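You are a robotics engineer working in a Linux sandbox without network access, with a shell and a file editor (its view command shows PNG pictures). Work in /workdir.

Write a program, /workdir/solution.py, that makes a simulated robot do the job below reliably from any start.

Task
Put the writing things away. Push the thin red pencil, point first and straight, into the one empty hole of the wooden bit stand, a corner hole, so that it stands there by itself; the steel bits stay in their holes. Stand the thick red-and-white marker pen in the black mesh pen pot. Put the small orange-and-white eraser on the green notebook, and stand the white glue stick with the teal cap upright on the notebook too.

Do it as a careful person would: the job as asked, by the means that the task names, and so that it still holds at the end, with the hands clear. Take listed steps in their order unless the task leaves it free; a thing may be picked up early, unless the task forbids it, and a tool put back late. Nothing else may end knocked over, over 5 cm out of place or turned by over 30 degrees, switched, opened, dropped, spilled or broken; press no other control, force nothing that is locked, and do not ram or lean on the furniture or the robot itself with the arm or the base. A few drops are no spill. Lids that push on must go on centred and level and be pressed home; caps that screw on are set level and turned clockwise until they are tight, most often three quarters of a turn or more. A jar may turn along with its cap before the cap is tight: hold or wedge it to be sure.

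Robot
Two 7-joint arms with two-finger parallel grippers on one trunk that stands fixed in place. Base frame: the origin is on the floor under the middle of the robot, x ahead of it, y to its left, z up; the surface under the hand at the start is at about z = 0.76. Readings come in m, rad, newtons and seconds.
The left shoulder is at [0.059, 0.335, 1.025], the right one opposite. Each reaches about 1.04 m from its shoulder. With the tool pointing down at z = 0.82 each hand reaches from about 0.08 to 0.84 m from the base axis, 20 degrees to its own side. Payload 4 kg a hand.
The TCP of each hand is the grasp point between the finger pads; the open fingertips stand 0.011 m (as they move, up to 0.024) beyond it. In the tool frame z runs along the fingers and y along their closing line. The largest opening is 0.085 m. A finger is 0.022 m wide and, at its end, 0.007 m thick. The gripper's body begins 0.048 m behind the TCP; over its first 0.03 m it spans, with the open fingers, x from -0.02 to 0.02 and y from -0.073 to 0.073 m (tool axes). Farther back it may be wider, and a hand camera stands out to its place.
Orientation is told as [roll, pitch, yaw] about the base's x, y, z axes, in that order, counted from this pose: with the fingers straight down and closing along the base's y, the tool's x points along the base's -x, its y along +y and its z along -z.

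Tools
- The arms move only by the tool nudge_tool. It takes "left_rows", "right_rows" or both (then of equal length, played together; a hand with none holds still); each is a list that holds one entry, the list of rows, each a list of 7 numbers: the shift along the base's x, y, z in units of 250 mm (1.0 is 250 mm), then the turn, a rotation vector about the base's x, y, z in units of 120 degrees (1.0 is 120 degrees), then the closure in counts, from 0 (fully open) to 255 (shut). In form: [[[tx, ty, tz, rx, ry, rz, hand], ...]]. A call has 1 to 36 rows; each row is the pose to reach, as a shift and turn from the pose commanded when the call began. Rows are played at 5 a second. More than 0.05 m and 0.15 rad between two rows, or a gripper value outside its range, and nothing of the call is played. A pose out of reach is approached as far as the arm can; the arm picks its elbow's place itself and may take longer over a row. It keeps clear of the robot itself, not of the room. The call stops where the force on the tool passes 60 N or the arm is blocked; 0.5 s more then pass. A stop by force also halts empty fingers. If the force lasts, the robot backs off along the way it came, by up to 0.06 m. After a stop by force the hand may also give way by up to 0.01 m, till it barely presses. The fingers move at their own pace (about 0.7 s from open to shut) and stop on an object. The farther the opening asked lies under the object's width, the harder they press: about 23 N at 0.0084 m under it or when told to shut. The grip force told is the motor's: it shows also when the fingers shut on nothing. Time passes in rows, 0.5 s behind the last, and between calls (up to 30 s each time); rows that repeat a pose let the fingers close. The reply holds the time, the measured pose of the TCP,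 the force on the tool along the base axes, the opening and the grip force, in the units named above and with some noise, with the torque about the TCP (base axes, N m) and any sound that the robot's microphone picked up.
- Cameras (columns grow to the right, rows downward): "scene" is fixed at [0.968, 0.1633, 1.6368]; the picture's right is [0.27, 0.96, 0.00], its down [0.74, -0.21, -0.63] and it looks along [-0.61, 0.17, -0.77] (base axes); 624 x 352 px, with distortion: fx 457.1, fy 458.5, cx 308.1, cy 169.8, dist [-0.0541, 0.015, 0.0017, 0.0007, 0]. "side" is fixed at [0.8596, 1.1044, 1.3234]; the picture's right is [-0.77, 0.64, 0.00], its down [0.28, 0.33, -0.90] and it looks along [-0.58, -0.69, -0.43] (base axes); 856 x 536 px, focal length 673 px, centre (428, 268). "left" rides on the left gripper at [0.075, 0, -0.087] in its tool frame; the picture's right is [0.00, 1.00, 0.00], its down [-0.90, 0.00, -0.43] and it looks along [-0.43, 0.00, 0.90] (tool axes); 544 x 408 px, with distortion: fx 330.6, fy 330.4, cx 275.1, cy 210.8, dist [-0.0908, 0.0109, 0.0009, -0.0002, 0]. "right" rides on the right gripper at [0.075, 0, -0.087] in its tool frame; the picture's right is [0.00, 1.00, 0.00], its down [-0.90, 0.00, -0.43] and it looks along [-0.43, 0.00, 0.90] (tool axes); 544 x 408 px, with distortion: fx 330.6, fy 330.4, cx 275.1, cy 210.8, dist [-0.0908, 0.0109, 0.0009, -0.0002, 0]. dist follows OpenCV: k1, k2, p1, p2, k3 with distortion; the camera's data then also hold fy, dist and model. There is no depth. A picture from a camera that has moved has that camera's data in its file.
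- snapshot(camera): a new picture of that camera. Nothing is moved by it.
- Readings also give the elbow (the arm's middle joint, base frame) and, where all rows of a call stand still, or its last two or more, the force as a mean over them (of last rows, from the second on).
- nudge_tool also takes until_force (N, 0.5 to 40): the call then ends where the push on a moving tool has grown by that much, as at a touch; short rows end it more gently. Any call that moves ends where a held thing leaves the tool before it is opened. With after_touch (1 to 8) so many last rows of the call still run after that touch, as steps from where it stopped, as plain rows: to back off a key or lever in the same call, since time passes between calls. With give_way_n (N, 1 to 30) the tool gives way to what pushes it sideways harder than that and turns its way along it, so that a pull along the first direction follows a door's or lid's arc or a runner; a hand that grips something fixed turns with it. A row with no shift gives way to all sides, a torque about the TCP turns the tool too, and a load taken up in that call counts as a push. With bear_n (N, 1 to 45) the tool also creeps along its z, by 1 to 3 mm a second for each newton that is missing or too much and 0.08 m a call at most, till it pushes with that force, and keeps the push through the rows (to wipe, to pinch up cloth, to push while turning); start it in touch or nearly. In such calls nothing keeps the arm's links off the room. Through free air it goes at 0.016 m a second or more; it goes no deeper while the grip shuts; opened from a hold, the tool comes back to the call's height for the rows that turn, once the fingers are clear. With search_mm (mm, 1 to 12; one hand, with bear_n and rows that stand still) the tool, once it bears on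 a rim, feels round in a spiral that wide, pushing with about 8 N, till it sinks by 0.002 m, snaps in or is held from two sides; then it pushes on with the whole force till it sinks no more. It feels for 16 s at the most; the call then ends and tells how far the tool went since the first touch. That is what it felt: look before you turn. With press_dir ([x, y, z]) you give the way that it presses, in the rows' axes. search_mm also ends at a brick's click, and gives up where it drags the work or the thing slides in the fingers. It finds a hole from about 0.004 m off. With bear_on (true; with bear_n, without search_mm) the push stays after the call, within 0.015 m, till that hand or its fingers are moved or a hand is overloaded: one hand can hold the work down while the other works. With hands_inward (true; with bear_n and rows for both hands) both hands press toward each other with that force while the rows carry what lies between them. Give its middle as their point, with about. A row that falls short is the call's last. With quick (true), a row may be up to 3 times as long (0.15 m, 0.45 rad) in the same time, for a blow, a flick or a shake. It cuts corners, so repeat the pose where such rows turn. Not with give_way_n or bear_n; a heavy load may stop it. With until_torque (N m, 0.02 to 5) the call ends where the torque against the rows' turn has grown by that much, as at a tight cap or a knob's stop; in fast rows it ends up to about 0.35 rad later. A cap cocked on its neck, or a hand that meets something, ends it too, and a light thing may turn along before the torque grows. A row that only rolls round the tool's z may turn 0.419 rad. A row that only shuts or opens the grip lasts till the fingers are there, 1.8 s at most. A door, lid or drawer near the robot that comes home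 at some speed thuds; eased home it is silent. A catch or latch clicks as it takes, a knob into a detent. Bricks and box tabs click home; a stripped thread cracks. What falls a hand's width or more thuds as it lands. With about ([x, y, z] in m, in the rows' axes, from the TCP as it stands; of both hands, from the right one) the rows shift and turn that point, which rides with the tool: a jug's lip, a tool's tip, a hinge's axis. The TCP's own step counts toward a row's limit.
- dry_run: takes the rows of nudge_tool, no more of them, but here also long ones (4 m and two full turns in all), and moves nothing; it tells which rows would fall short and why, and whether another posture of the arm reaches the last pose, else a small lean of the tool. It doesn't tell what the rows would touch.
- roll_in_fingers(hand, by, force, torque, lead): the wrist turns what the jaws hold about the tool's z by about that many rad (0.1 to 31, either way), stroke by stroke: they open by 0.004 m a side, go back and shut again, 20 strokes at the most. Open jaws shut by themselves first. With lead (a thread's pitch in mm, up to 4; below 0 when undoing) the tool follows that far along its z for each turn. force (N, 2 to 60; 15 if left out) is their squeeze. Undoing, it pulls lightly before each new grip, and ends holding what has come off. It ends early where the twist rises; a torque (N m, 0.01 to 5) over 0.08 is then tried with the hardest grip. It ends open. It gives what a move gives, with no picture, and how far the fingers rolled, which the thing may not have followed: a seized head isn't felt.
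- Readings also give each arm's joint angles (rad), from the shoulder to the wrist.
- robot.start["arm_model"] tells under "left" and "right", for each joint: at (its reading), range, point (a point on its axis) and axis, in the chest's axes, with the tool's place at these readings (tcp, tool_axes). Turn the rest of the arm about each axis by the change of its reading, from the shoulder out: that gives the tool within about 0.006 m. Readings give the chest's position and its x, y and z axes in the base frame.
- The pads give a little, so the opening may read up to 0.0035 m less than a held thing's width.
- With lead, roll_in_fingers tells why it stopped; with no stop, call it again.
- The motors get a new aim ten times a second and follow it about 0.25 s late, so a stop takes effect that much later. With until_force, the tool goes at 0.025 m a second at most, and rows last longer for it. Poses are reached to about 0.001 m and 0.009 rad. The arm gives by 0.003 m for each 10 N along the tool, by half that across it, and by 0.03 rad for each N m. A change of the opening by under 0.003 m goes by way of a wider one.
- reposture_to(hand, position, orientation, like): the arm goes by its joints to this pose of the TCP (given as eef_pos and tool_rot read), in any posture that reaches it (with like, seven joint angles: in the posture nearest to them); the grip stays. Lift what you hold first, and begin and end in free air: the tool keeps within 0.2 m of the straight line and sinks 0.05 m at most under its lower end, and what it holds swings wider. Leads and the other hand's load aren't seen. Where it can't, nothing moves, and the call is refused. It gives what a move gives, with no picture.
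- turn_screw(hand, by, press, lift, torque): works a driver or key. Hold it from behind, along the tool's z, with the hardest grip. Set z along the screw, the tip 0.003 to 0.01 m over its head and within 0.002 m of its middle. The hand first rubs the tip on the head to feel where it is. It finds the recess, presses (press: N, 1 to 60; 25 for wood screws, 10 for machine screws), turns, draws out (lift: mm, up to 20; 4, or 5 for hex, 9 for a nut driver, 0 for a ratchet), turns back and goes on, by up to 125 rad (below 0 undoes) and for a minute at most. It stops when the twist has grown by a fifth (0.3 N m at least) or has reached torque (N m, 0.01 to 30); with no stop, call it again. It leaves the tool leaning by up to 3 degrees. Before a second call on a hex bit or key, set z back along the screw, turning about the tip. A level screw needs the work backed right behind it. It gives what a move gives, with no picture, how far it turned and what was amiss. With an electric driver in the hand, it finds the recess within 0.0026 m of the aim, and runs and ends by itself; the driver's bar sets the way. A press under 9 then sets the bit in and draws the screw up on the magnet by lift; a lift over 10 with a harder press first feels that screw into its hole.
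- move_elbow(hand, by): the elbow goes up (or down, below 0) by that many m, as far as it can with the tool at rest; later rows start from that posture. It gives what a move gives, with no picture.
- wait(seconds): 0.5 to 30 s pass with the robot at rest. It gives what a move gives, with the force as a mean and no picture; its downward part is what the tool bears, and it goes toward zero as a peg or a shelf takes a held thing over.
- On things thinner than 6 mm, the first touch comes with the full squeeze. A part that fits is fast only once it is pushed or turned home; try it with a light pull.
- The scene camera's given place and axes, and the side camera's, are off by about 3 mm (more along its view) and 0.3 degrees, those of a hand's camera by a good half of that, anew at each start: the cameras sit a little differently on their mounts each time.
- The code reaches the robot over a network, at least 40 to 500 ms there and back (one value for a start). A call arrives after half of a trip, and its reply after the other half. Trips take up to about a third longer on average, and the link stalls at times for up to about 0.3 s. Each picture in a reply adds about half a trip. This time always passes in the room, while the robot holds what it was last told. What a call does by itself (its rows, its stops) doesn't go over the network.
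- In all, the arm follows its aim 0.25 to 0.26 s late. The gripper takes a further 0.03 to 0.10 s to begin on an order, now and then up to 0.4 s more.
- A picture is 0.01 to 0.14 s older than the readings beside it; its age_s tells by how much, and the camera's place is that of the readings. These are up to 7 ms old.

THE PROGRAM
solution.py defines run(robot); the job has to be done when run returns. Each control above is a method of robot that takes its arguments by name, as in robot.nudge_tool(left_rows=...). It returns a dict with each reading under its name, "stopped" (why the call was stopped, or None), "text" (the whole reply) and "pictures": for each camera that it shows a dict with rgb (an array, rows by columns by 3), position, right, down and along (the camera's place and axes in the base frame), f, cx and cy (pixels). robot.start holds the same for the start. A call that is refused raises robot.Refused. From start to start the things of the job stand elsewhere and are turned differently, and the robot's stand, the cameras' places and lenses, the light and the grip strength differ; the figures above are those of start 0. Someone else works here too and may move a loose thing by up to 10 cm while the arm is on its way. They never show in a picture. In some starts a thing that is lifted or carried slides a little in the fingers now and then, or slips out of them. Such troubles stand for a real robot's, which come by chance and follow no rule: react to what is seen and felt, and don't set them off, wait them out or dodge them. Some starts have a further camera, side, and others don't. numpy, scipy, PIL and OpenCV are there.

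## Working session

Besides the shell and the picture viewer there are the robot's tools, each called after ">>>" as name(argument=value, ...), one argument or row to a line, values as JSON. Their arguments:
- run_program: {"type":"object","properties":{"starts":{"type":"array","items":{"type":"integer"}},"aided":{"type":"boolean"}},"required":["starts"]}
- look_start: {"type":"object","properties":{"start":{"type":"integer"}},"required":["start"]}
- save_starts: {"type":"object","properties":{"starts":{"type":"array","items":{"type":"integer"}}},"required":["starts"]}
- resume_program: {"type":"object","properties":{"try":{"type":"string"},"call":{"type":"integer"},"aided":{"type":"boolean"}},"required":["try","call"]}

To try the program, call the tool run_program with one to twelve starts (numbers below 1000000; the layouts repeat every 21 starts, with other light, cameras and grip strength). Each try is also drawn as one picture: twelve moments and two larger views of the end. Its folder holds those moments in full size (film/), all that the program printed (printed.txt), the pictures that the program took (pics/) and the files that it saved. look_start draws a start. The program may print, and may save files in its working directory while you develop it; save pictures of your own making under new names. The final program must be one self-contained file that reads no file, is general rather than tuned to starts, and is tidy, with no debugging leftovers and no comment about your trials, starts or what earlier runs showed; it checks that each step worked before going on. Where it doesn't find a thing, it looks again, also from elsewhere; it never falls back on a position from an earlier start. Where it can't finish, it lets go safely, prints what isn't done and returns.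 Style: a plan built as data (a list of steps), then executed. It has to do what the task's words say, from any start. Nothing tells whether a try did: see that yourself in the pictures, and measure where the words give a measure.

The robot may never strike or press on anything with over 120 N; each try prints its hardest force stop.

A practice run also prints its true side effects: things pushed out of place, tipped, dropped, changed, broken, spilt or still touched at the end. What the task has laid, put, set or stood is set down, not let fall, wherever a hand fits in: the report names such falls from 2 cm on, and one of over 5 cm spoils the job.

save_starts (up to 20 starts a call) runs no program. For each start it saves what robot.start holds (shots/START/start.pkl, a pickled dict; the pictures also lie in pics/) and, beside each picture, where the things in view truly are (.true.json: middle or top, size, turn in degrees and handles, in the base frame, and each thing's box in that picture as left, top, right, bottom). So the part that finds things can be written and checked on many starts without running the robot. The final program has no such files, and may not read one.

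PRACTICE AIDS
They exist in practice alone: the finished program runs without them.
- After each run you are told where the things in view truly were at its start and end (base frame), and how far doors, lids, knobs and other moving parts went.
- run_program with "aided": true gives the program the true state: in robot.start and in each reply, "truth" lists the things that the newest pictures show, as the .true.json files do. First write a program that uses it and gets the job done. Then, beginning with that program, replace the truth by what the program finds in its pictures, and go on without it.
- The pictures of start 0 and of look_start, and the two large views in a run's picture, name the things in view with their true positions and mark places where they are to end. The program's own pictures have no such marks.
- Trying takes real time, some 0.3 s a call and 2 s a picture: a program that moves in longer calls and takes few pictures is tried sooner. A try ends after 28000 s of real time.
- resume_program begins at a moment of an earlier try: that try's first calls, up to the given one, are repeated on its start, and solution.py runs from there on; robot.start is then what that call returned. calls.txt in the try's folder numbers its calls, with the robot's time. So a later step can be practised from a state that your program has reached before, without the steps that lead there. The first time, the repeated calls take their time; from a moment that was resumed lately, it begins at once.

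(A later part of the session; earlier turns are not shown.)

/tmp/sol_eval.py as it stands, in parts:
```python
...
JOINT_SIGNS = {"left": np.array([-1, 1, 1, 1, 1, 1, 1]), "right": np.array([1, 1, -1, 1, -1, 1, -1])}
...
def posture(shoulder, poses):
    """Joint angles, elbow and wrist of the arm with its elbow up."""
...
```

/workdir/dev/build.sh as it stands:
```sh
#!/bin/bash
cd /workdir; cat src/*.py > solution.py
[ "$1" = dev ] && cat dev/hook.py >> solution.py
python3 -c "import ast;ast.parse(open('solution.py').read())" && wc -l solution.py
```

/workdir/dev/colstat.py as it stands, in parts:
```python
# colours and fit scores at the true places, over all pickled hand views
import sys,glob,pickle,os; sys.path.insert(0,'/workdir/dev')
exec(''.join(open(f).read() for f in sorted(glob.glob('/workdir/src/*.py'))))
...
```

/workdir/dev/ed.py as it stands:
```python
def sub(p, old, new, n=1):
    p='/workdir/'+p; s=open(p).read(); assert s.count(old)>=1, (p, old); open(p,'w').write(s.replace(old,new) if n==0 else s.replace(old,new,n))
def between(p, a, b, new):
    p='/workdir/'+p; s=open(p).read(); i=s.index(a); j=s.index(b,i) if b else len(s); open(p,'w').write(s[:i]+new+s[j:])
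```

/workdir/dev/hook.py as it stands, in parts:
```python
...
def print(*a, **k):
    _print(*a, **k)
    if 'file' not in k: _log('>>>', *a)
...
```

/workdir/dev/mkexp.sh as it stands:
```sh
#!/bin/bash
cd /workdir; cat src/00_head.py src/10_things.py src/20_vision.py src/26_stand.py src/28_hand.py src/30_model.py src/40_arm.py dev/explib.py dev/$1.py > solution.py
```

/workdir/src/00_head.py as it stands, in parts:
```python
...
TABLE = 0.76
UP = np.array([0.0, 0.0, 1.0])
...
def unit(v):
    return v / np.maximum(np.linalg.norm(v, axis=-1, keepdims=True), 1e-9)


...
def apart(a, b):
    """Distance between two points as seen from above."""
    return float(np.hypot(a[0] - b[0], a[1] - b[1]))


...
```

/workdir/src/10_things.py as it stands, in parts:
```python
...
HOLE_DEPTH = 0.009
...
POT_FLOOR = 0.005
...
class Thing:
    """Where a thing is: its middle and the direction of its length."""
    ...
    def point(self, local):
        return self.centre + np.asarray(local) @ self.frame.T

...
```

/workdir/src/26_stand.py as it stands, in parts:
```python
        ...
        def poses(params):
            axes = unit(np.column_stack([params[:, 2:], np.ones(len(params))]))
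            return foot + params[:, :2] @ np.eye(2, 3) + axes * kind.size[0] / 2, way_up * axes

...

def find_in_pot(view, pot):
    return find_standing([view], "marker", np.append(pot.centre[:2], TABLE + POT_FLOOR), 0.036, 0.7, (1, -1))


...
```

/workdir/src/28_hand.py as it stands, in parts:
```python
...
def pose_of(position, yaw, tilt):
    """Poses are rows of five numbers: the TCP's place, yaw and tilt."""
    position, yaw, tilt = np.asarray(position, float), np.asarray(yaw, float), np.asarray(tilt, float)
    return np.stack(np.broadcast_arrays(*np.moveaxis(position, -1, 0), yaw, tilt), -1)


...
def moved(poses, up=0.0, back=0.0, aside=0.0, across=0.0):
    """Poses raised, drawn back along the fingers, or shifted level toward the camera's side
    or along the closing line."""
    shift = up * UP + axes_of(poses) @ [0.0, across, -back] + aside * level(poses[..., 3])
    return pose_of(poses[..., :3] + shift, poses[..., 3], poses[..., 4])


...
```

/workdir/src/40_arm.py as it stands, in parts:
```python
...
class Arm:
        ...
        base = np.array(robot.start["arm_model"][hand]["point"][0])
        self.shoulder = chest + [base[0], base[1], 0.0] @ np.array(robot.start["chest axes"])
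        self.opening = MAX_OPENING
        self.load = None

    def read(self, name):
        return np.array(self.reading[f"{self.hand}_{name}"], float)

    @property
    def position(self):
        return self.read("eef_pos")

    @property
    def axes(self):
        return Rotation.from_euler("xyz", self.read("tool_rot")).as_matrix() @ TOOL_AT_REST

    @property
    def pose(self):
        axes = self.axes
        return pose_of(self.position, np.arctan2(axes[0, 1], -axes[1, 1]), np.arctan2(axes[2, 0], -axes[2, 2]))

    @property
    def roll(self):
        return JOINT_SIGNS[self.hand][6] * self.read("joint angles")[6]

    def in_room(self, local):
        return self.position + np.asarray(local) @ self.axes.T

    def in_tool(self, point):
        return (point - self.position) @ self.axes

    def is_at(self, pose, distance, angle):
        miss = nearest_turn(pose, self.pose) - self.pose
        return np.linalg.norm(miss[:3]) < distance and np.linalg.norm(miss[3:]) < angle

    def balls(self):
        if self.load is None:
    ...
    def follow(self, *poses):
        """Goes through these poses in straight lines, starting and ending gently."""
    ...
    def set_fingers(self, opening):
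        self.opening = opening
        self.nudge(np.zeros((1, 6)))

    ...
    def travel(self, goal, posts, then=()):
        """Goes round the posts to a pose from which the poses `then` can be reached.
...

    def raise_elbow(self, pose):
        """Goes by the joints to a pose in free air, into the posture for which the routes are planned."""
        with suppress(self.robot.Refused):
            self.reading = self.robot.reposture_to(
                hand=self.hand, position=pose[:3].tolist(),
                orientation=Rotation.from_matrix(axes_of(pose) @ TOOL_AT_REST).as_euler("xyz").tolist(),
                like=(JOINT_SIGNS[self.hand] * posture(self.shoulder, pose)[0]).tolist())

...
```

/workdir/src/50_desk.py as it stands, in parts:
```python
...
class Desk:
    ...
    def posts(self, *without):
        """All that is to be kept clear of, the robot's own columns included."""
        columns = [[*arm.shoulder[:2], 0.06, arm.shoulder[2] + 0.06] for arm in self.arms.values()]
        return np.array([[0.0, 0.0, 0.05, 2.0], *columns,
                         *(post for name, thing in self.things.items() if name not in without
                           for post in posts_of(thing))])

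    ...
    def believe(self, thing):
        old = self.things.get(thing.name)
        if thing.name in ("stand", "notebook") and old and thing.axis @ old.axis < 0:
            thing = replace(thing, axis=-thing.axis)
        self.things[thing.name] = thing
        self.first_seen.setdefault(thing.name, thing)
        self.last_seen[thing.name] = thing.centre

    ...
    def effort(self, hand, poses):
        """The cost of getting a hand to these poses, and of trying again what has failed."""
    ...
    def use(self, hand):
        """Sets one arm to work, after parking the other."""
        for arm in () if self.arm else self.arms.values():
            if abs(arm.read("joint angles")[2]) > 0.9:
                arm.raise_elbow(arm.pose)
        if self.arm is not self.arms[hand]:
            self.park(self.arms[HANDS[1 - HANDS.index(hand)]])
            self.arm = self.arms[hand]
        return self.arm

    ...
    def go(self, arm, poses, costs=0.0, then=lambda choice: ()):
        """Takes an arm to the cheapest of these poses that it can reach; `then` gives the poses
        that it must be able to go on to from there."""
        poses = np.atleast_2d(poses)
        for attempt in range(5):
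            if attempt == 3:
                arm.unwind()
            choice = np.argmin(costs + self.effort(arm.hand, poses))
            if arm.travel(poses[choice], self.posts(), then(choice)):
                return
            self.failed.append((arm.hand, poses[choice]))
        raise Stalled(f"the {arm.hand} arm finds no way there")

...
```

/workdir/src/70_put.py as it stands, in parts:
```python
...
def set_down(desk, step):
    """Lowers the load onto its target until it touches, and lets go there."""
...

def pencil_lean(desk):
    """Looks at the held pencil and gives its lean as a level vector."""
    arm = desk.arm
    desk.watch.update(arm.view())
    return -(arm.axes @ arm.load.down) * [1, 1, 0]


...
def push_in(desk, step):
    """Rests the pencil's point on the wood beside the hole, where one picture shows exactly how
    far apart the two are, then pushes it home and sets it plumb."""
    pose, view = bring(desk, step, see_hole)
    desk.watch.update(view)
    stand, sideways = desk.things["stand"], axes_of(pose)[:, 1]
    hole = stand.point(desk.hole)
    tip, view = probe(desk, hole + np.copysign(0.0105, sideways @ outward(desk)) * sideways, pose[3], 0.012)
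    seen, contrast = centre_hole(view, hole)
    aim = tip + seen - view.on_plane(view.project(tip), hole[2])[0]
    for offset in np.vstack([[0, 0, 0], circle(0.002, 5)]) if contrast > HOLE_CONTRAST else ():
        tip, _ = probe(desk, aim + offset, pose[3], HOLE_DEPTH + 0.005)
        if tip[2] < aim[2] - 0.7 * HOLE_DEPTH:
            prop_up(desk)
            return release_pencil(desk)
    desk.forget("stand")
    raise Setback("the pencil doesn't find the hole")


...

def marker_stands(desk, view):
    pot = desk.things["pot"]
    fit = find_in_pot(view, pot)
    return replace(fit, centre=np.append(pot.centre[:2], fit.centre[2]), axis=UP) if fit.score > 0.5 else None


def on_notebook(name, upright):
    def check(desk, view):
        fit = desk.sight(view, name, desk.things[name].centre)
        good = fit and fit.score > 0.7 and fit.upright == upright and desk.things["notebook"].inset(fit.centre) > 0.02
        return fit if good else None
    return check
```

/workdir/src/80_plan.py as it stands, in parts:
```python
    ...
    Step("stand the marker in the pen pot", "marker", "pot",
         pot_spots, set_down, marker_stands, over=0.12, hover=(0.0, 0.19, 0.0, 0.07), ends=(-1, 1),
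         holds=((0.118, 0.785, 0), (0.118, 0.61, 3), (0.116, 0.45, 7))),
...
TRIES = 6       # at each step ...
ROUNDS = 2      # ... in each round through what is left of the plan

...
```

```bash
cd /workdir && cat > /tmp/e4.py <<'E'
import sys; sys.path.insert(0,'/workdir/dev')
from ed import *
between('src/40_arm.py','    def raise_elbow(self',None,'''    @property
    def twisted(self):
        """Whether the elbow has strayed far from the posture for which the routes are planned."""
        return abs(self.read("joint angles")[2]) > 1.0

    def raise_elbow(self):
        """Goes by the joints into the planned posture, ending at the present pose in free air."""
        with suppress(self.robot.Refused):
            self.reading = self.robot.reposture_to(
                hand=self.hand, position=self.position.tolist(), orientation=self.read("tool_rot").tolist(),
                like=(JOINT_SIGNS[self.hand] * posture(self.shoulder, self.pose)[0]).tolist())

    def unwind(self):
        """Rises to where the upper arm can stand upright, and raises the elbow there."""
        ahead = unit((self.position - self.shoulder) * [1, 1, 0])
        easy = pose_of(self.shoulder + 0.36 * ahead + 0.13 * UP, self.pose[3], 0.0)
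        with suppress(Stalled):
            self.follow(moved(self.pose, up=0.6 * max(easy[2] - self.position[2], 0.0)), easy)
        if self.position[2] > easy[2] - 0.08:
            self.raise_elbow()
''')
sub('src/50_desk.py','''            if abs(arm.read("joint angles")[2]) > 0.9:
                arm.raise_elbow(arm.pose)''','''            if arm.twisted:
                arm.raise_elbow()''')
between('src/50_desk.py','        for attempt in range(5):','        raise Stalled','''        unwound = False
        for attempt in range(5):
            choice = np.argmin(costs + self.effort(arm.hand, poses))
            if arm.travel(poses[choice], self.posts(), then(choice)):
                return
            if not unwound and (arm.twisted or attempt == 2):
                arm.unwind()
                unwound = True
            else:
                self.failed.append((arm.hand, poses[choice]))
''')
sub('src/70_put.py','def pencil_lean(desk):','''def stand_in_pot(desk, step):
    """Sets the marker down in the pot. If it slips right over the pot, it may be there all the same."""
    try:
        set_down(desk, step)
    except Slipped as slip:
        place = desk.last_seen["pot"]
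        if apart(desk.arm.position, place) > 0.07:
            raise
        print(f"  {slip} over the pot")
        desk.believe(Thing("marker", place + 0.025 * UP, UP))
        desk.arm.set_fingers(0.04)
        desk.arm.follow(moved(desk.arm.pose, up=0.07))


def pencil_lean(desk):''')
sub('src/80_plan.py','pot_spots, set_down','pot_spots, stand_in_pot')
sub('src/80_plan.py','ROUNDS = 2','ROUNDS = 3')
between('src/70_put.py','def marker_stands','def on_notebook','''def marker_stands(desk, view):
    place = desk.last_seen["pot"]
    fit = find_in_pot(view, place)
    return replace(fit, centre=np.append(place[:2], fit.centre[2]), axis=UP) if fit.score > 0.5 else None


''')
sub('src/26_stand.py','def find_in_pot(view, pot):','def find_in_pot(view, place):')
sub('src/26_stand.py','np.append(pot.centre[:2], TABLE + POT_FLOOR)','np.append(place[:2], TABLE + POT_FLOOR)')
sub('src/70_put.py','''    hole = stand.point(desk.hole)
    tip, view''','''    hole = stand.point(desk.hole)
    desk.pencil_floor = hole - HOLE_DEPTH * UP
    tip, view''')
E
python3 /tmp/e4.py && dev/build.sh dev
```

```text
1835 solution.py
```

>>> run_program(
  starts=[49,51,53,54,55,58,60,62],
  aided=true,
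)

```text
start 49: the program ran to its end; ended at 154 s after 99 calls; force stops 0; side effects: none; picture: runs/037_start49/film.png
truly, at the start (base frame, m): pencil middle [0.544, 0.092, 0.764], turned -135.0 degrees; stand hole for the size eight star bit top [0.661, 0.086, 0.77], turned -135.0 degrees; marker pen middle [0.686, 0.233, 0.769], turned -135.0 degrees; pen pot middle [0.38, -0.02, 0.809], turned -106.0 degrees; eraser middle [0.928, 0.424, 0.766], turned 153.0 degrees; notebook middle [0.9, 0.192, 0.766], turned -37.0 degrees; glue stick middle [0.417, -0.112, 0.808], turned -82.0 degrees; small cross bit middle [0.593, 0.018, 0.783], turned -45.0 degrees; right slotted screw middle [0.6, -0.226, 0.777], turned -129.0 degrees; narrow flat bit middle [0.612, -0.001, 0.783], turned -45.0 degrees; screw test block middle [0.622, -0.198, 0.77], turned -129.0 degrees; size twenty star bit middle [0.61, 0.035, 0.783], turned -45.0 degrees; four millimetre hex bit middle [0.629, 0.016, 0.783], turned -45.0 degrees; size fifteen star bit middle [0.627, 0.052, 0.783], turned -45.0 degrees; three millimetre hex bit middle [0.646, 0.033, 0.783], turned -45.0 degrees; bit stand middle [0.636, 0.043, 0.769], turned -135.0 degrees
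truly, at the end (base frame, m): pencil middle [0.663, 0.082, 0.856], turned 119.0 degrees; stand hole for the size eight star bit top [0.661, 0.085, 0.77], turned -135.0 degrees; marker pen middle [0.379, -0.02, 0.831], turned -115.0 degrees; pen pot middle [0.38, -0.02, 0.809], turned -106.0 degrees; eraser middle [0.931, 0.23, 0.779], turned 145.0 degrees; notebook middle [0.9, 0.192, 0.766], turned -37.0 degrees; glue stick middle [0.848, 0.169, 0.821], turned -166.0 degrees; right lamp switch middle [0.606, -0.911, 1.124], turned to 9.0 degrees (shut -9.0, open 9.0); ring light switch middle [0.646, -0.872, 1.124], turned to 9.0 degrees (shut -9.0, open 9.0)
truly, parts that move: right lamp switch turns from -9 (shut) to 9 (open) degrees: 9 at the start, 9 to 9 on the way, 9 at the end; ring light switch turns from -9 (shut) to 9 (open) degrees: 9 at the start, 9 to 9 on the way, 9 at the end

start 51: the program ran to its end; ended at 142 s after 102 calls; force stops 0; side effects: none; picture: runs/037_start51/film.png
truly, at the start (base frame, m): pencil middle [0.544, 0.092, 0.764], turned -135.0 degrees; stand hole for the size eight star bit top [0.661, 0.086, 0.77], turned -135.0 degrees; marker pen middle [0.686, 0.233, 0.769], turned -135.0 degrees; pen pot middle [0.312, -0.093, 0.809], turned 24.0 degrees; eraser middle [0.792, 0.348, 0.766], turned -107.0 degrees; notebook middle [0.897, 0.198, 0.766], turned -125.0 degrees; glue stick middle [0.487, -0.127, 0.808], turned -2.0 degrees; size ten star bit middle [0.644, 0.069, 0.783], turned -45.0 degrees; size fifteen star bit middle [0.627, 0.052, 0.783], turned -45.0 degrees; size twenty star bit middle [0.61, 0.035, 0.783], turned -45.0 degrees; small cross bit middle [0.593, 0.018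, 0.783], turned -45.0 degrees; two and a half millimetre hex bit middle [0.663, 0.05, 0.783], turned -45.0 degrees; two millimetre hex bit middle [0.68, 0.067, 0.783], turned -45.0 degrees; bit stand middle [0.636, 0.042, 0.769], turned -135.0 degrees; three millimetre hex bit middle [0.646, 0.033, 0.783], turned -45.0 degrees; four millimetre hex bit middle [0.629, 0.016, 0.783], turned -45.0 degrees
truly, at the end (base frame, m): pencil middle [0.664, 0.08, 0.856], turned 114.0 degrees; stand hole for the size eight star bit top [0.663, 0.084, 0.77], turned -136.0 degrees; marker pen middle [0.311, -0.092, 0.831], turned -131.0 degrees; pen pot middle [0.312, -0.093, 0.809], turned 25.0 degrees; eraser middle [0.851, 0.224, 0.779], turned -138.0 degrees; notebook middle [0.897, 0.198, 0.766], turned -125.0 degrees; glue stick middle [0.911, 0.181, 0.821], turned -36.0 degrees; right lamp switch middle [0.606, -0.911, 1.124], turned to 9.0 degrees (shut -9.0, open 9.0); ring light switch middle [0.646, -0.872, 1.124], turned to 9.0 degrees (shut -9.0, open 9.0)
truly, parts that move: right lamp switch turns from -9 (shut) to 9 (open) degrees: 9 at the start, 9 to 9 on the way, 9 at the end; ring light switch turns from -9 (shut) to 9 (open) degrees: 9 at the start, 9 to 9 on the way, 9 at the end

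start 53: the program ran to its end; ended at 148 s after 116 calls; force stops 0; side effects: none; picture: runs/037_start53/film.png
truly, at the start (base frame, m): pencil middle [0.42, 0.4, 0.764], turned -90.0 degrees; stand hole for the size eight star bit top [0.507, 0.478, 0.77], turned -90.0 degrees; marker pen middle [0.42, 0.6, 0.769], turned -90.0 degrees; pen pot middle [0.497, 0.101, 0.809], turned 36.0 degrees; eraser middle [0.429, 0.833, 0.766], turned -17.0 degrees; notebook middle [0.703, 0.67, 0.766], turned -87.0 degrees; glue stick middle [0.469, 0.259, 0.808], turned 85.0 degrees; size ten star bit middle [0.507, 0.454, 0.783], turned 0.0 degrees; size fifteen star bit middle [0.507, 0.43, 0.783], turned 0.0 degrees; size twenty star bit middle [0.507, 0.406, 0.783], turned 0.0 degrees; two millimetre hex bit middle [0.533, 0.478, 0.783], turned 0.0 degrees; two and a half millimetre hex bit middle [0.533, 0.454, 0.783], turned 0.0 degrees; small cross bit middle [0.507, 0.382, 0.783], turned 0.0 degrees; three millimetre hex bit middle [0.533, 0.43, 0.783], turned 0.0 degrees; four millimetre hex bit middle [0.533, 0.406, 0.783], turned 0.0 degrees; bit stand middle [0.52, 0.43, 0.769], turned -90.0 degrees
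truly, at the end (base frame, m): pencil middle [0.503, 0.477, 0.856], turned 2.0 degrees; stand hole for the size eight star bit top [0.506, 0.478, 0.77], turned -90.0 degrees; marker pen middle [0.494, 0.103, 0.831], turned 55.0 degrees; pen pot middle [0.497, 0.101, 0.809], turned 36.0 degrees; eraser middle [0.656, 0.664, 0.779], turned -41.0 degrees; notebook middle [0.703, 0.67, 0.766], turned -87.0 degrees; glue stick middle [0.729, 0.666, 0.821], turned 160.0 degrees
  the marker slipped out of the fingers

start 54: the program ran to its end; ended at 189 s after 132 calls; force stops 0; side effects: none; picture: runs/037_start54/film.png
truly, at the start (base frame, m): pencil middle [0.32, 0.45, 0.764], turned -90.0 degrees; stand hole for the size eight star bit top [0.407, 0.528, 0.77], turned -90.0 degrees; marker pen middle [0.32, 0.65, 0.769], turned -90.0 degrees; pen pot middle [0.33, 0.221, 0.809], turned 152.0 degrees; eraser middle [0.355, 0.925, 0.766], turned -94.0 degrees; notebook middle [0.676, 0.694, 0.766], turned 113.0 degrees; glue stick middle [0.441, 0.154, 0.808], turned 51.0 degrees; small cross bit middle [0.407, 0.432, 0.783], turned 0.0 degrees; size twenty star bit middle [0.407, 0.456, 0.783], turned 0.0 degrees; size fifteen star bit middle [0.407, 0.48, 0.783], turned 0.0 degrees; narrow flat bit middle [0.433, 0.432, 0.783], turned 0.0 degrees; four millimetre hex bit middle [0.433, 0.456, 0.783], turned 0.0 degrees; size ten star bit middle [0.407, 0.504, 0.783], turned 0.0 degrees; three millimetre hex bit middle [0.433, 0.48, 0.783], turned 0.0 degrees; bit stand middle [0.42, 0.48, 0.769], turned -90.0 degrees; two and a half millimetre hex bit middle [0.433, 0.504, 0.783], turned 0.0 degrees
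truly, at the end (base frame, m): pencil middle [0.404, 0.531, 0.856], turned -46.0 degrees; stand hole for the size eight star bit top [0.407, 0.528, 0.77], turned -90.0 degrees; marker pen middle [0.334, 0.22, 0.831], turned -109.0 degrees; pen pot middle [0.33, 0.221, 0.809], turned 152.0 degrees; eraser middle [0.626, 0.677, 0.779], turned -111.0 degrees; notebook middle [0.676, 0.694, 0.766], turned 113.0 degrees; glue stick middle [0.699, 0.707, 0.821], turned 29.0 degrees
  the marker slipped out of the fingers
  the eraser slipped out of the fingers

start 55: the program ran to its end; ended at 161 s after 115 calls; force stops 0; side effects: none; picture: runs/037_start55/film.png
truly, at the start (base frame, m): pencil middle [0.509, -0.014, 0.764], turned -135.0 degrees; stand hole for the size eight star bit top [0.626, -0.021, 0.77], turned -135.0 degrees; marker pen middle [0.651, 0.127, 0.769], turned -135.0 degrees; pen pot middle [0.325, -0.189, 0.809], turned 68.0 degrees; eraser middle [0.894, 0.221, 0.766], turned 119.0 degrees; notebook middle [0.838, 0.056, 0.766], turned 132.0 degrees; glue stick middle [0.552, -0.163, 0.808], turned 170.0 degrees; small cross bit middle [0.558, -0.088, 0.783], turned -45.0 degrees; narrow flat bit middle [0.576, -0.107, 0.783], turned -45.0 degrees; size twenty star bit middle [0.575, -0.071, 0.783], turned -45.0 degrees; four millimetre hex bit middle [0.593, -0.09, 0.783], turned -45.0 degrees; size fifteen star bit middle [0.592, -0.054, 0.783], turned -45.0 degrees; left slotted screw middle [0.579, -0.313, 0.777], turned -129.0 degrees; right cross screw middle [0.594, -0.295, 0.777], turned -129.0 degrees; right slotted screw middle [0.564, -0.332, 0.777], turned -129.0 degrees; left cross screw middle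 [0.61, -0.276, 0.777], turned -129.0 degrees
truly, at the end (base frame, m): pencil middle [0.621, -0.02, 0.856], turned -5.0 degrees; stand hole for the size eight star bit top [0.625, -0.021, 0.77], turned -135.0 degrees; marker pen middle [0.326, -0.188, 0.831], turned 172.0 degrees; pen pot middle [0.325, -0.189, 0.809], turned 68.0 degrees; eraser middle [0.875, 0.087, 0.779], turned 117.0 degrees; notebook middle [0.838, 0.056, 0.766], turned 132.0 degrees; glue stick middle [0.798, 0.06, 0.821], turned -132.0 degrees; right lamp switch middle [0.571, -1.018, 1.124], turned to 9.0 degrees (shut -9.0, open 9.0); ring light switch middle [0.61, -0.978, 1.124], turned to 9.0 degrees (shut -9.0, open 9.0)
truly, parts that move: right lamp switch turns from -9 (shut) to 9 (open) degrees: 9 at the start, 9 to 9 on the way, 9 at the end; ring light switch turns from -9 (shut) to 9 (open) degrees: 9 at the start, 9 to 9 on the way, 9 at the end
  the marker slipped out of the fingers

start 58: the program ran to its end; ended at 222 s after 141 calls; force stops 0; side effects: none; picture: runs/037_start58/film.png
truly, at the start (base frame, m): pencil middle [0.544, 0.021, 0.764], turned -135.0 degrees; stand hole for the size eight star bit top [0.661, 0.015, 0.77], turned -135.0 degrees; marker pen middle [0.686, 0.163, 0.769], turned -135.0 degrees; pen pot middle [0.498, -0.226, 0.809], turned 71.0 degrees; eraser middle [0.836, 0.364, 0.766], turned -159.0 degrees; notebook middle [0.928, -0.006, 0.766], turned -122.0 degrees; glue stick middle [0.355, -0.211, 0.808], turned -70.0 degrees; small cross bit middle [0.593, -0.053, 0.783], turned -45.0 degrees; narrow flat bit middle [0.612, -0.071, 0.783], turned -45.0 degrees; size twenty star bit middle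 [0.61, -0.036, 0.783], turned -45.0 degrees; four millimetre hex bit middle [0.629, -0.054, 0.783], turned -45.0 degrees; screw test block middle [0.622, -0.269, 0.77], turned -129.0 degrees; size fifteen star bit middle [0.627, -0.019, 0.783], turned -45.0 degrees; three millimetre hex bit middle [0.646, -0.037, 0.783], turned -45.0 degrees; bit stand middle [0.636, -0.028, 0.769], turned -135.0 degrees; size ten star bit middle [0.644, -0.002, 0.783], turned -45.0 degrees
truly, at the end (base frame, m): pencil middle [0.664, 0.009, 0.856], turned 126.0 degrees; stand hole for the size eight star bit top [0.663, 0.013, 0.77], turned -136.0 degrees; marker pen middle [0.495, -0.226, 0.831], turned -102.0 degrees; pen pot middle [0.498, -0.226, 0.809], turned 71.0 degrees; eraser middle [0.884, 0.021, 0.779], turned 149.0 degrees; notebook middle [0.928, -0.006, 0.766], turned -122.0 degrees; glue stick middle [0.932, -0.047, 0.821], turned 35.0 degrees; right lamp switch middle [0.606, -0.982, 1.124], turned to 9.0 degrees (shut -9.0, open 9.0)
truly, parts that move: right lamp switch turns from -9 (shut) to 9 (open) degrees: 9 at the start, 9 to 9 on the way, 9 at the end
  the notebook doesn't stay where it was seen

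start 60: the program ran to its end; ended at 167 s after 104 calls; force stops 0; side effects: none; picture: runs/037_start60/film.png
truly, at the start (base frame, m): pencil middle [0.57, -0.2, 0.764], turned -90.0 degrees; stand hole for the size eight star bit top [0.657, -0.122, 0.77], turned -90.0 degrees; marker pen middle [0.57, 0.0, 0.769], turned -90.0 degrees; pen pot middle [0.618, -0.362, 0.809], turned 174.0 degrees; eraser middle [0.595, 0.394, 0.766], turned 117.0 degrees; notebook middle [0.732, 0.089, 0.766], turned -52.0 degrees; glue stick middle [0.652, -0.44, 0.808], turned -62.0 degrees
truly, at the end (base frame, m): pencil middle [0.661, -0.125, 0.856], turned 153.0 degrees; stand hole for the size eight star bit top [0.659, -0.123, 0.77], turned -91.0 degrees; marker pen middle [0.613, -0.361, 0.831], turned -70.0 degrees; pen pot middle [0.618, -0.362, 0.809], turned 174.0 degrees; eraser middle [0.772, 0.119, 0.779], turned 98.0 degrees; notebook middle [0.732, 0.089, 0.766], turned -52.0 degrees; glue stick middle [0.707, 0.069, 0.821], turned -112.0 degrees
truly, parts that move: calliper slide slides from 0 (shut) to 100 (open) mm: -0 at the start, -0 to -0 on the way, -0 at the end

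start 62: the program ran to its end; ended at 186 s after 102 calls; force stops 0; side effects: none; picture: runs/037_start62/film.png
truly, at the start (base frame, m): pencil middle [0.509, -0.014, 0.764], turned -135.0 degrees; stand hole for the size eight star bit top [0.626, -0.02, 0.77], turned -135.0 degrees; marker pen middle [0.651, 0.127, 0.769], turned -135.0 degrees; pen pot middle [0.446, -0.242, 0.809], turned 59.0 degrees; eraser middle [0.706, 0.245, 0.766], turned 24.0 degrees; notebook middle [0.849, -0.09, 0.766], turned -130.0 degrees; glue stick middle [0.513, -0.059, 0.808], turned -147.0 degrees; small cross bit middle [0.558, -0.088, 0.783], turned -45.0 degrees; narrow flat bit middle [0.576, -0.107, 0.783], turned -45.0 degrees; size twenty star bit middle [0.575, -0.071, 0.783], turned -45.0 degrees; four millimetre hex bit middle [0.593, -0.09, 0.783], turned -45.0 degrees; left slotted screw middle [0.579, -0.313, 0.777], turned -129.0 degrees; size fifteen star bit middle [0.592, -0.054, 0.783], turned -45.0 degrees; right cross screw middle [0.595, -0.295, 0.777], turned -129.0 degrees; right slotted screw middle [0.564, -0.332, 0.777], turned -129.0 degrees; left cross screw middle [0.61, -0.276, 0.777], turned -129.0 degrees
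truly, at the end (base frame, m): pencil middle [0.627, -0.025, 0.856], turned 108.0 degrees; stand hole for the size eight star bit top [0.627, -0.022, 0.77], turned -136.0 degrees; marker pen middle [0.445, -0.246, 0.831], turned -100.0 degrees; pen pot middle [0.446, -0.242, 0.809], turned 59.0 degrees; eraser middle [0.824, -0.039, 0.779], turned -23.0 degrees; notebook middle [0.849, -0.09, 0.766], turned -130.0 degrees; glue stick middle [0.829, -0.121, 0.821], turned -113.0 degrees; right lamp switch middle [0.571, -1.017, 1.124], turned to 9.0 degrees (shut -9.0, open 9.0); ring light switch middle [0.61, -0.978, 1.124], turned to 9.0 degrees (shut -9.0, open 9.0)
truly, parts that move: right lamp switch turns from -9 (shut) to 9 (open) degrees: 9 at the start, 9 to 9 on the way, 9 at the end; ring light switch turns from -9 (shut) to 9 (open) degrees: 9 at the start, 9 to 9 on the way, 9 at the end
```

```bash
cd /workdir && ls && wc -l src/*.py && cat dev/build.sh && cat dev/lg.sh && cat runs/037_start58/printed.txt | head -50
```

```text
dev
log.txt
pics
runs
shots
solution.py
src
start0
view
   62 src/00_head.py
  139 src/10_things.py
  163 src/20_vision.py
   37 src/25_pot.py
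  117 src/26_stand.py
  105 src/28_hand.py
  132 src/30_model.py
  175 src/40_arm.py
  200 src/50_desk.py
  231 src/60_take.py
  253 src/70_put.py
  120 src/80_plan.py
 1734 total
#!/bin/bash
cd /workdir; cat src/*.py > solution.py
[ "$1" = dev ] && cat dev/hook.py >> solution.py
python3 -c "import ast;ast.parse(open('solution.py').read())" && wc -l solution.py
#!/bin/bash
# lg.sh run from to
sed -e 's/ cpu [0-9.]*//' -e 's/ f\[[^]]*\]//' -e 's/STOP stopped in row \([0-9]*\) ([a-z]* hand): the force on the tool changed.*/TOUCH/' -e 's/centre \[[^]]*\] true/true/' -e 's/ hole \[.*//' -e 's/^ *//' -e 's/\b0\.\([0-9]\)/.\1/g' /workdir/runs/$1/log.txt | grep -v -E "snap|paint_ends|${4:-zzzz}" | sed -n "$2,$3p" | cut -c1-${W:-130}
  the notebook doesn't stay where it was seen
```

```bash
cd /workdir && cat src/00_head.py src/10_things.py src/20_vision.py
```

```text
"""Put the writing things away: pencil into the bit stand, marker into the pen pot,
eraser and glue stick onto the notebook.

Things are found by fitting small colour models to the pictures. Every move is chosen
with a model of the arm and of what stands on the table. The job itself is the list PLAN.
"""
import itertools
from contextlib import suppress
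from dataclasses import dataclass, replace

import cv2
import numpy as np
from scipy.spatial.transform import Rotation
from scipy.stats import theilslopes

TABLE = 0.76
UP = np.array([0.0, 0.0, 1.0])
HANDS = ("left", "right")


class Setback(Exception):
    """A try at a step went wrong in a way that another try may mend."""


class Slipped(Setback):
    """The held thing has left the fingers."""


class Stalled(Setback):
    """An arm didn't get where it was to go."""


class Awkward(Setback):
    """A thing lies so that no grip serves to put it away."""


def unit(v):
    return v / np.maximum(np.linalg.norm(v, axis=-1, keepdims=True), 1e-9)


def level(yaw):
    """Level unit vector(s) with this heading."""
    yaw = np.asarray(yaw, float)
    return np.stack([np.cos(yaw), np.sin(yaw), np.zeros_like(yaw)], -1)


def wrap(angle):
    return (angle + np.pi) % (2 * np.pi) - np.pi


def ramp(x, zero, one):
    return np.clip((x - zero) / (one - zero), 0.0, 1.0)


def apart(a, b):
    """Distance between two points as seen from above."""
    return float(np.hypot(a[0] - b[0], a[1] - b[1]))


def grid(*axes):
    return np.array(list(itertools.product(*axes)), float)


# ---------------------------------------------------------------- the things

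@dataclass(frozen=True)
class Kind:
    """Size and looks of a thing. Its own x runs along its length; z points up or,
    on a round thing, toward the camera. A patch is (colour, wanted, weight, points)."""
    size: tuple
    round: bool = False
    key: str = ""           # the colour by which it is first noticed ...
    key_x: float = 0.0      # ... and where along its length that colour lies
    patches: tuple = ()
    sway: float = 0.0       # how far its top may lean out when it stands


def barrel(start, end, radius, count):
    """Points on the near side of a round thing."""
    return np.array([[x, radius * np.sin(a), radius * np.cos(a)]
                     for x in np.linspace(start, end, count) for a in (-0.75, 0.0, 0.75)])


def flanks(start, end, offset, count):
    return grid(np.linspace(start, end, count), (-offset, offset), (0.0,))


def outline(start, end, half_width, heights, count=5):
    """Points round a rectangle."""
    sides = grid(np.linspace(start, end, count), (-half_width, half_width), heights)
    return np.vstack([sides, grid((start, end), (-half_width / 3, half_width / 3), heights)])


HOLES = grid((-0.048, -0.024, 0.0, 0.024, 0.048), (-0.013, 0.013), (0.0095,))
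CORNER_HOLES = HOLES[np.abs(HOLES[:, 0]) > 0.04]
HOLE_DEPTH = 0.009
BIT_HEIGHT = 0.016          # above the stand
PAINT_END = 0.0714          # from the pencil's middle toward its point
PAINT_LENGTH = 0.136
POT_FLOOR = 0.005

KINDS = {
    "pencil": Kind((0.172, 0.0076, 0.0076), True, "red", 0.0, (
        ("red", True, 3.0, barrel(-0.055, 0.066, 0.003, 9)),
        ("red", True, 1.0, np.vstack([barrel(-0.061, -0.058, 0.003, 2), barrel(0.0695, 0.0725, 0.003, 2)])),
        ("red", False, 1.0, np.vstack([barrel(-0.068, -0.065, 0.003, 2), barrel(0.0765, 0.0795, 0.002, 2)])),
        ("red", False, 1.5, flanks(-0.055, 0.066, 0.008, 7)),
        ("white", True, 0.4, barrel(-0.074, -0.066, 0.002, 3)),
        ("pink", True, 0.3, barrel(-0.083, -0.080, 0.002, 2)),
        ("tan", True, 0.4, barrel(0.077, 0.083, 0.001, 3))), 0.008),
    "marker": Kind((0.135, 0.018, 0.018), True, "red", 0.043, (
        ("red", True, 3.0, barrel(0.021, 0.064, 0.0085, 6)),
        ("white", True, 2.0, barrel(-0.056, 0.014, 0.008, 6)),
        ("red", True, 0.5, barrel(-0.065, -0.063, 0.005, 2)),
        ("red", False, 1.0, np.vstack([flanks(0.022, 0.064, 0.015, 4), flanks(0.076, 0.082, 0.003, 2)])),
        ("white", False, 0.3, flanks(-0.05, 0.01, 0.014, 4))), 0.045),
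    "glue": Kind((0.097, 0.025, 0.025), True, "teal", 0.036, (
        ("teal", True, 3.0, np.vstack([barrel(0.016, 0.045, 0.0115, 4), flanks(0.018, 0.045, 0.010, 3),
                                       grid((0.047,), (0.0,), (-0.009, 0.0))])),
        ("teal", False, 1.5, np.vstack([flanks(0.018, 0.045, 0.018, 4), grid((0.055,), (-0.006, 0.006), (-0.016,))])),
        ("white", True, 0.8, np.vstack([barrel(-0.024, 0.008, 0.011, 4), barrel(-0.045, -0.040, 0.011, 2)])),
        ("white", False, 0.2, flanks(-0.044, 0.0, 0.018, 4)))),
    "eraser": Kind((0.062, 0.022, 0.012), False, "orange", -0.012, (
        ("orange", True, 3.0, outline(-0.029, 0.006, 0.009, (-0.004, 0.006), 4)),
        ("white", True, 2.0, outline(0.013, 0.028, 0.008, (0.006,), 3)),
        ("orange", False, 1.5, outline(-0.043, 0.024, 0.022, (0.0,), 5)),
        ("white", False, 0.4, outline(0.012, 0.042, 0.021, (0.0,), 3)[[0, 1, 2, 3, 4, 5, 8, 9]]))),
    "notebook": Kind((0.21, 0.15, 0.013), False, "green", 0.0, (
        ("green", True, 2.0, outline(-0.100, 0.100, 0.068, (0.0065,), 7)),
        ("green", True, 1.0, grid(np.linspace(-0.08, 0.08, 5), (-0.045, 0.0, 0.045), (0.0065,))),
        ("green", False, 1.0, outline(-0.117, 0.117, 0.087, (0.0,), 7)))),
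    "stand": Kind((0.128, 0.056, 0.019), False, "wood", 0.0, (
        ("wood", True, 2.0, outline(-0.061, 0.061, 0.0255, (0.0095,), 9)),
        ("wood", True, 1.0, grid((-0.058, -0.036, -0.012, 0.012, 0.036, 0.058), (-0.013, 0.0, 0.013), (0.0095,))),
        ("wood", False, 2.0, outline(-0.080, 0.080, 0.044, (0.0,), 7)),
        ("wood", False, 0.3, HOLES))),
    "pot": Kind((0.098, 0.08, 0.08), True),
}


@dataclass
class Thing:
    """Where a thing is: its middle and the direction of its length."""
    name: str
    centre: np.ndarray
    axis: np.ndarray
    score: float = 1.0

    @property
    def kind(self):
        return KINDS[self.name]

    @property
    def yaw(self):
        return float(np.arctan2(self.axis[1], self.axis[0]))

    @property
    def upright(self):
        return abs(self.axis[2]) > 0.7

    @property
    def slope(self):
        """The sine of its lean, if it is upright."""
        return float(np.hypot(*self.axis[:2]))

    @property
    def height(self):
        return self.kind.size[0 if self.upright else 2]

    @property
    def top(self):
        return self.centre[2] + self.height / 2

    @property
    def foot(self):
        return self.centre[2] - self.height / 2

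    @property
    def frame(self):
        """Axes of a thing that lies flat, as columns."""
        return np.column_stack([self.axis, np.cross(UP, self.axis), UP])

    def point(self, local):
        return self.centre + np.asarray(local) @ self.frame.T

    def inset(self, points):
        """How far points lie inside the outline of a thing that lies flat."""
        local = (np.asarray(points) - self.centre) @ self.frame
        return (np.array(self.kind.size[:2]) / 2 - np.abs(local[..., :2])).min(-1)


def in_hole(thing):
    return thing.name == "pencil" and thing.upright


def outline_of(thing):
    """Points spread over a thing, to tell how much of it a picture shows."""
    length, width, _ = thing.kind.size
    spine = thing.centre + np.linspace(-0.5, 0.5, 7)[:, None] * length * thing.axis
    sides = np.array([[1, 0, 0], [0, 1, 0]]) if thing.upright else thing.frame.T[1:2]
    return np.vstack([spine + way * width / 2 * side for side in sides for way in (-1, 1)])

# ---------------------------------------------------------------- seeing

FOUND = 0.62    # a fit this good counts as a sighting
UNSEEN = 0.55   # what a hidden point adds to a fit


def colour_maps(rgb):
    """For each colour name, how much each pixel looks like it (0 to 1)."""
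    hue, sat, value = cv2.split(cv2.cvtColor(rgb.astype(np.float32) / 255, cv2.COLOR_RGB2HSV))
    hue = (hue + 60) % 360 - 60
    coloured = ramp(sat * value, 0.05, 0.11)

    def hues(low, high, soft):
        return ramp(hue, low - soft, low + soft) * ramp(hue, high + soft, high - soft) * coloured

    lit = ramp(value, 0.22, 0.36)
    maps = {
        "red": hues(-16, 14, 3) * ramp(sat, 0.38, 0.58),
        "pink": hues(-16, 17, 4) * ramp(sat, 0.18, 0.32) * lit,
        "orange": hues(11.5, 38, 2) * ramp(sat - 0.14 * ramp(hue, 17, 29), 0.26, 0.42) * ramp(value, 0.26, 0.46),
        "tan": hues(20, 46, 4) * ramp(sat, 0.22, 0.40) * lit,
        "wood": hues(22, 42, 4) * ramp(sat, 0.22, 0.34) * ramp(sat, 0.82, 0.70) * ramp(value, 0.28, 0.44),
        "green": hues(85, 145, 8) * ramp(sat, 0.18, 0.30),
        "teal": hues(155, 195, 6) * ramp(sat, 0.25, 0.42),
        "white": ramp(sat, 0.38, 0.24) * ramp(value, 0.15, 0.85),
    }
    return {name: image.astype(np.float32) for name, image in maps.items()}


def sample(image, pixels):
    """The image's values at pixel positions of any shape."""
    flat = np.clip(pixels, -9, 9999).reshape(-1, 2).astype(np.float32)
    padded = np.resize(flat, (len(flat) // 1024 + 1, 1024, 2))
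    values = cv2.remap(image, padded, None, cv2.INTER_LINEAR, borderMode=cv2.BORDER_CONSTANT)
    return values.reshape(-1)[:len(flat)].reshape(pixels.shape[:-1])


class View:
    """A picture with its camera. `covered` lists corner sets of what blocks the view."""

    def __init__(self, picture, covered=()):
        self.rgb = np.asarray(picture["rgb"], np.uint8)
        self.eye = np.array(picture["position"], float)
        self.axes = np.array([picture[key] for key in ("right", "down", "along")], float)
        self.focal = np.array([picture["f"], picture.get("fy", picture["f"])], float)
        self.middle = np.array([picture["cx"], picture["cy"]], float)
        self.dist = np.array(picture.get("dist", np.zeros(5)), float)
        self.colour = colour_maps(self.rgb)
        self.shade = np.log(self.rgb.astype(np.float32).mean(2) + 12)
        self.open = np.ones(self.rgb.shape[:2], np.float32)
        for corners in covered:
            hull = cv2.convexHull(np.round(self.project(corners, limit=9.0)).astype(np.int32))
            cv2.fillConvexPoly(self.open, hull, 0.0)

    def project(self, points, limit=1.3):
        local = (np.asarray(points) - self.eye) @ self.axes.T
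        depth = np.maximum(local[..., 2], 1e-3)
        x, y = np.clip(local[..., 0] / depth, -limit, limit), np.clip(local[..., 1] / depth, -limit, limit)
        k1, k2, p1, p2 = self.dist[:4]
        r2 = np.minimum(x * x + y * y, 2.0)
        scale = 1 + r2 * (k1 + k2 * r2)
        u = x * scale + 2 * p1 * x * y + p2 * (r2 + 2 * x * x)
        v = y * scale + 2 * p2 * x * y + p1 * (r2 + 2 * y * y)
        return np.stack([u, v], -1) * self.focal + self.middle

    def rays(self, pixels):
        matrix = np.array([[self.focal[0], 0, self.middle[0]], [0, self.focal[1], self.middle[1]], [0, 0, 1]])
        flat = cv2.undistortPoints(np.array(pixels, float).reshape(-1, 1, 2), matrix, self.dist)[:, 0]
        return unit(np.column_stack([flat, np.ones(len(flat))]) @ self.axes)

    def on_plane(self, pixels, z):
        rays = self.rays(pixels)
        return self.eye + rays * ((z - self.eye[2]) / np.minimum(rays[:, 2:], -1e-3))

    def shows(self, points):
        """The share of these points that is in the picture and not covered."""
        return float(sample(self.open, self.project(points)).mean())

    def match(self, kind, centres, axes, tops=UP):
        """How well the picture agrees (0 to 1) with a thing of this kind at each of many poses."""
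        end_on = 0.0
        if kind.round:
            tops = self.eye - centres
            tops = tops - axes * (tops * axes).sum(-1, keepdims=True)
            end_on = ramp(np.linalg.norm(tops, axis=-1), 0.06, 0.025)
        tops = unit(np.broadcast_to(tops, centres.shape))
        frames = np.stack([axes, np.cross(tops, axes), tops], 1)
        total = 0.0
        for colour, wanted, weight, points in kind.patches:
            pixels = self.project(centres[:, None] + points @ frames)
            value, seen = sample(self.colour[colour], pixels), sample(self.open, pixels)
            agreement = (seen * (value if wanted else 1 - value) + (1 - seen) * UNSEEN).mean(1)
            if colour != kind.key:
                agreement += end_on * (UNSEEN - agreement)
            total = total + weight * np.log(0.1 + 0.9 * agreement)
        return np.exp(total / sum(patch[2] for patch in kind.patches))


def climb(score, start, steps, shrinks=5):
    """Pattern search for the best parameters; `score` rates many sets at once."""
    best, moves = np.array(start, float), grid(*[(0, -1, 1)] * len(steps)) * steps
    for _ in range(40):
        scores = score(best + moves)
        index = int(np.argmax(scores))
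        best = best + moves[index]
        if index == 0:
            moves, shrinks = moves / 2, shrinks - 1
            if shrinks == 0:
                break
    return best, float(scores[index])


def in_workspace(points):
    return (points[..., 0] > 0.15) & (points[..., 0] < 1.2) & (np.abs(points[..., 1]) < 1.2)


def find(view, name, support=TABLE, upright=0, near=None, within=0.15, avoid=()):
    """The best fit of a thing that rests at the height `support`, or None. It lies flat, or
    stands with its x pointing up (`upright` 1) or down (-1)."""
    kind = KINDS[name]
    z = support + kind.size[0 if upright else 2] / 2
    mask = (view.colour[kind.key] * view.open > 0.5).astype(np.uint8)
    _, labels, stats, _ = cv2.connectedComponentsWithStats(mask)
    if len(rows) < 4:
        return None
    seeds = view.on_plane(np.column_stack([columns, rows]), z + upright * kind.key_x)
    pixel_area = (np.linalg.norm(seeds - view.eye, axis=1) / view.focal[0]) ** 2
    keep = in_workspace(seeds) & (stats[labels[rows, columns], cv2.CC_STAT_AREA] * pixel_area < 0.06)
    if near is not None:
        keep &= np.linalg.norm(seeds[:, :2] - near[:2], axis=1) < within + abs(kind.key_x)
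    for place in avoid:
        keep &= np.linalg.norm(seeds[:, :2] - place[:2], axis=1) > kind.size[0] / 2
    if not keep.any():
        return None
    cell = max(0.005, kind.size[1] / 5)
    seeds = seeds[keep]
    seeds = seeds[np.unique(np.round(seeds[:, :2] / cell), axis=0, return_index=True)[1], :2]
    seeds = seeds[::len(seeds) // 700 + 1]
    yaws = [0.0] if upright else np.linspace(-np.pi, np.pi, 60 if name == "pencil" else 24, endpoint=False)

    def poses(params):
        axes = np.tile(upright * UP, (len(params), 1)) if upright else level(params[:, 2])
        return np.column_stack([params[:, :2], np.full(len(params), z)]), axes

    def score(params):
        return view.match(kind, *poses(params))

    guesses = np.column_stack([np.repeat(seeds, len(yaws), 0), np.tile(yaws, len(seeds))])
    if not upright:
        guesses[:, :2] -= kind.key_x * level(guesses[:, 2])[:, :2]
    scores = score(guesses)
    fits = []
    for _ in range(4):
        guess = guesses[np.argmax(scores)]
        fits.append(climb(score, guess, [0.004, 0.004, 0.06]))
        alike = np.linalg.norm(guesses[:, :2] - guess[:2], axis=1) < 0.03
        scores[alike & (np.abs(wrap(guesses[:, 2] - guess[2])) < 0.8)] = 0.0
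    params, quality = max(fits, key=lambda fit: fit[1])
    centres, axes = poses(params[None])
    return Thing(name, centres[0], axes[0], quality)
```

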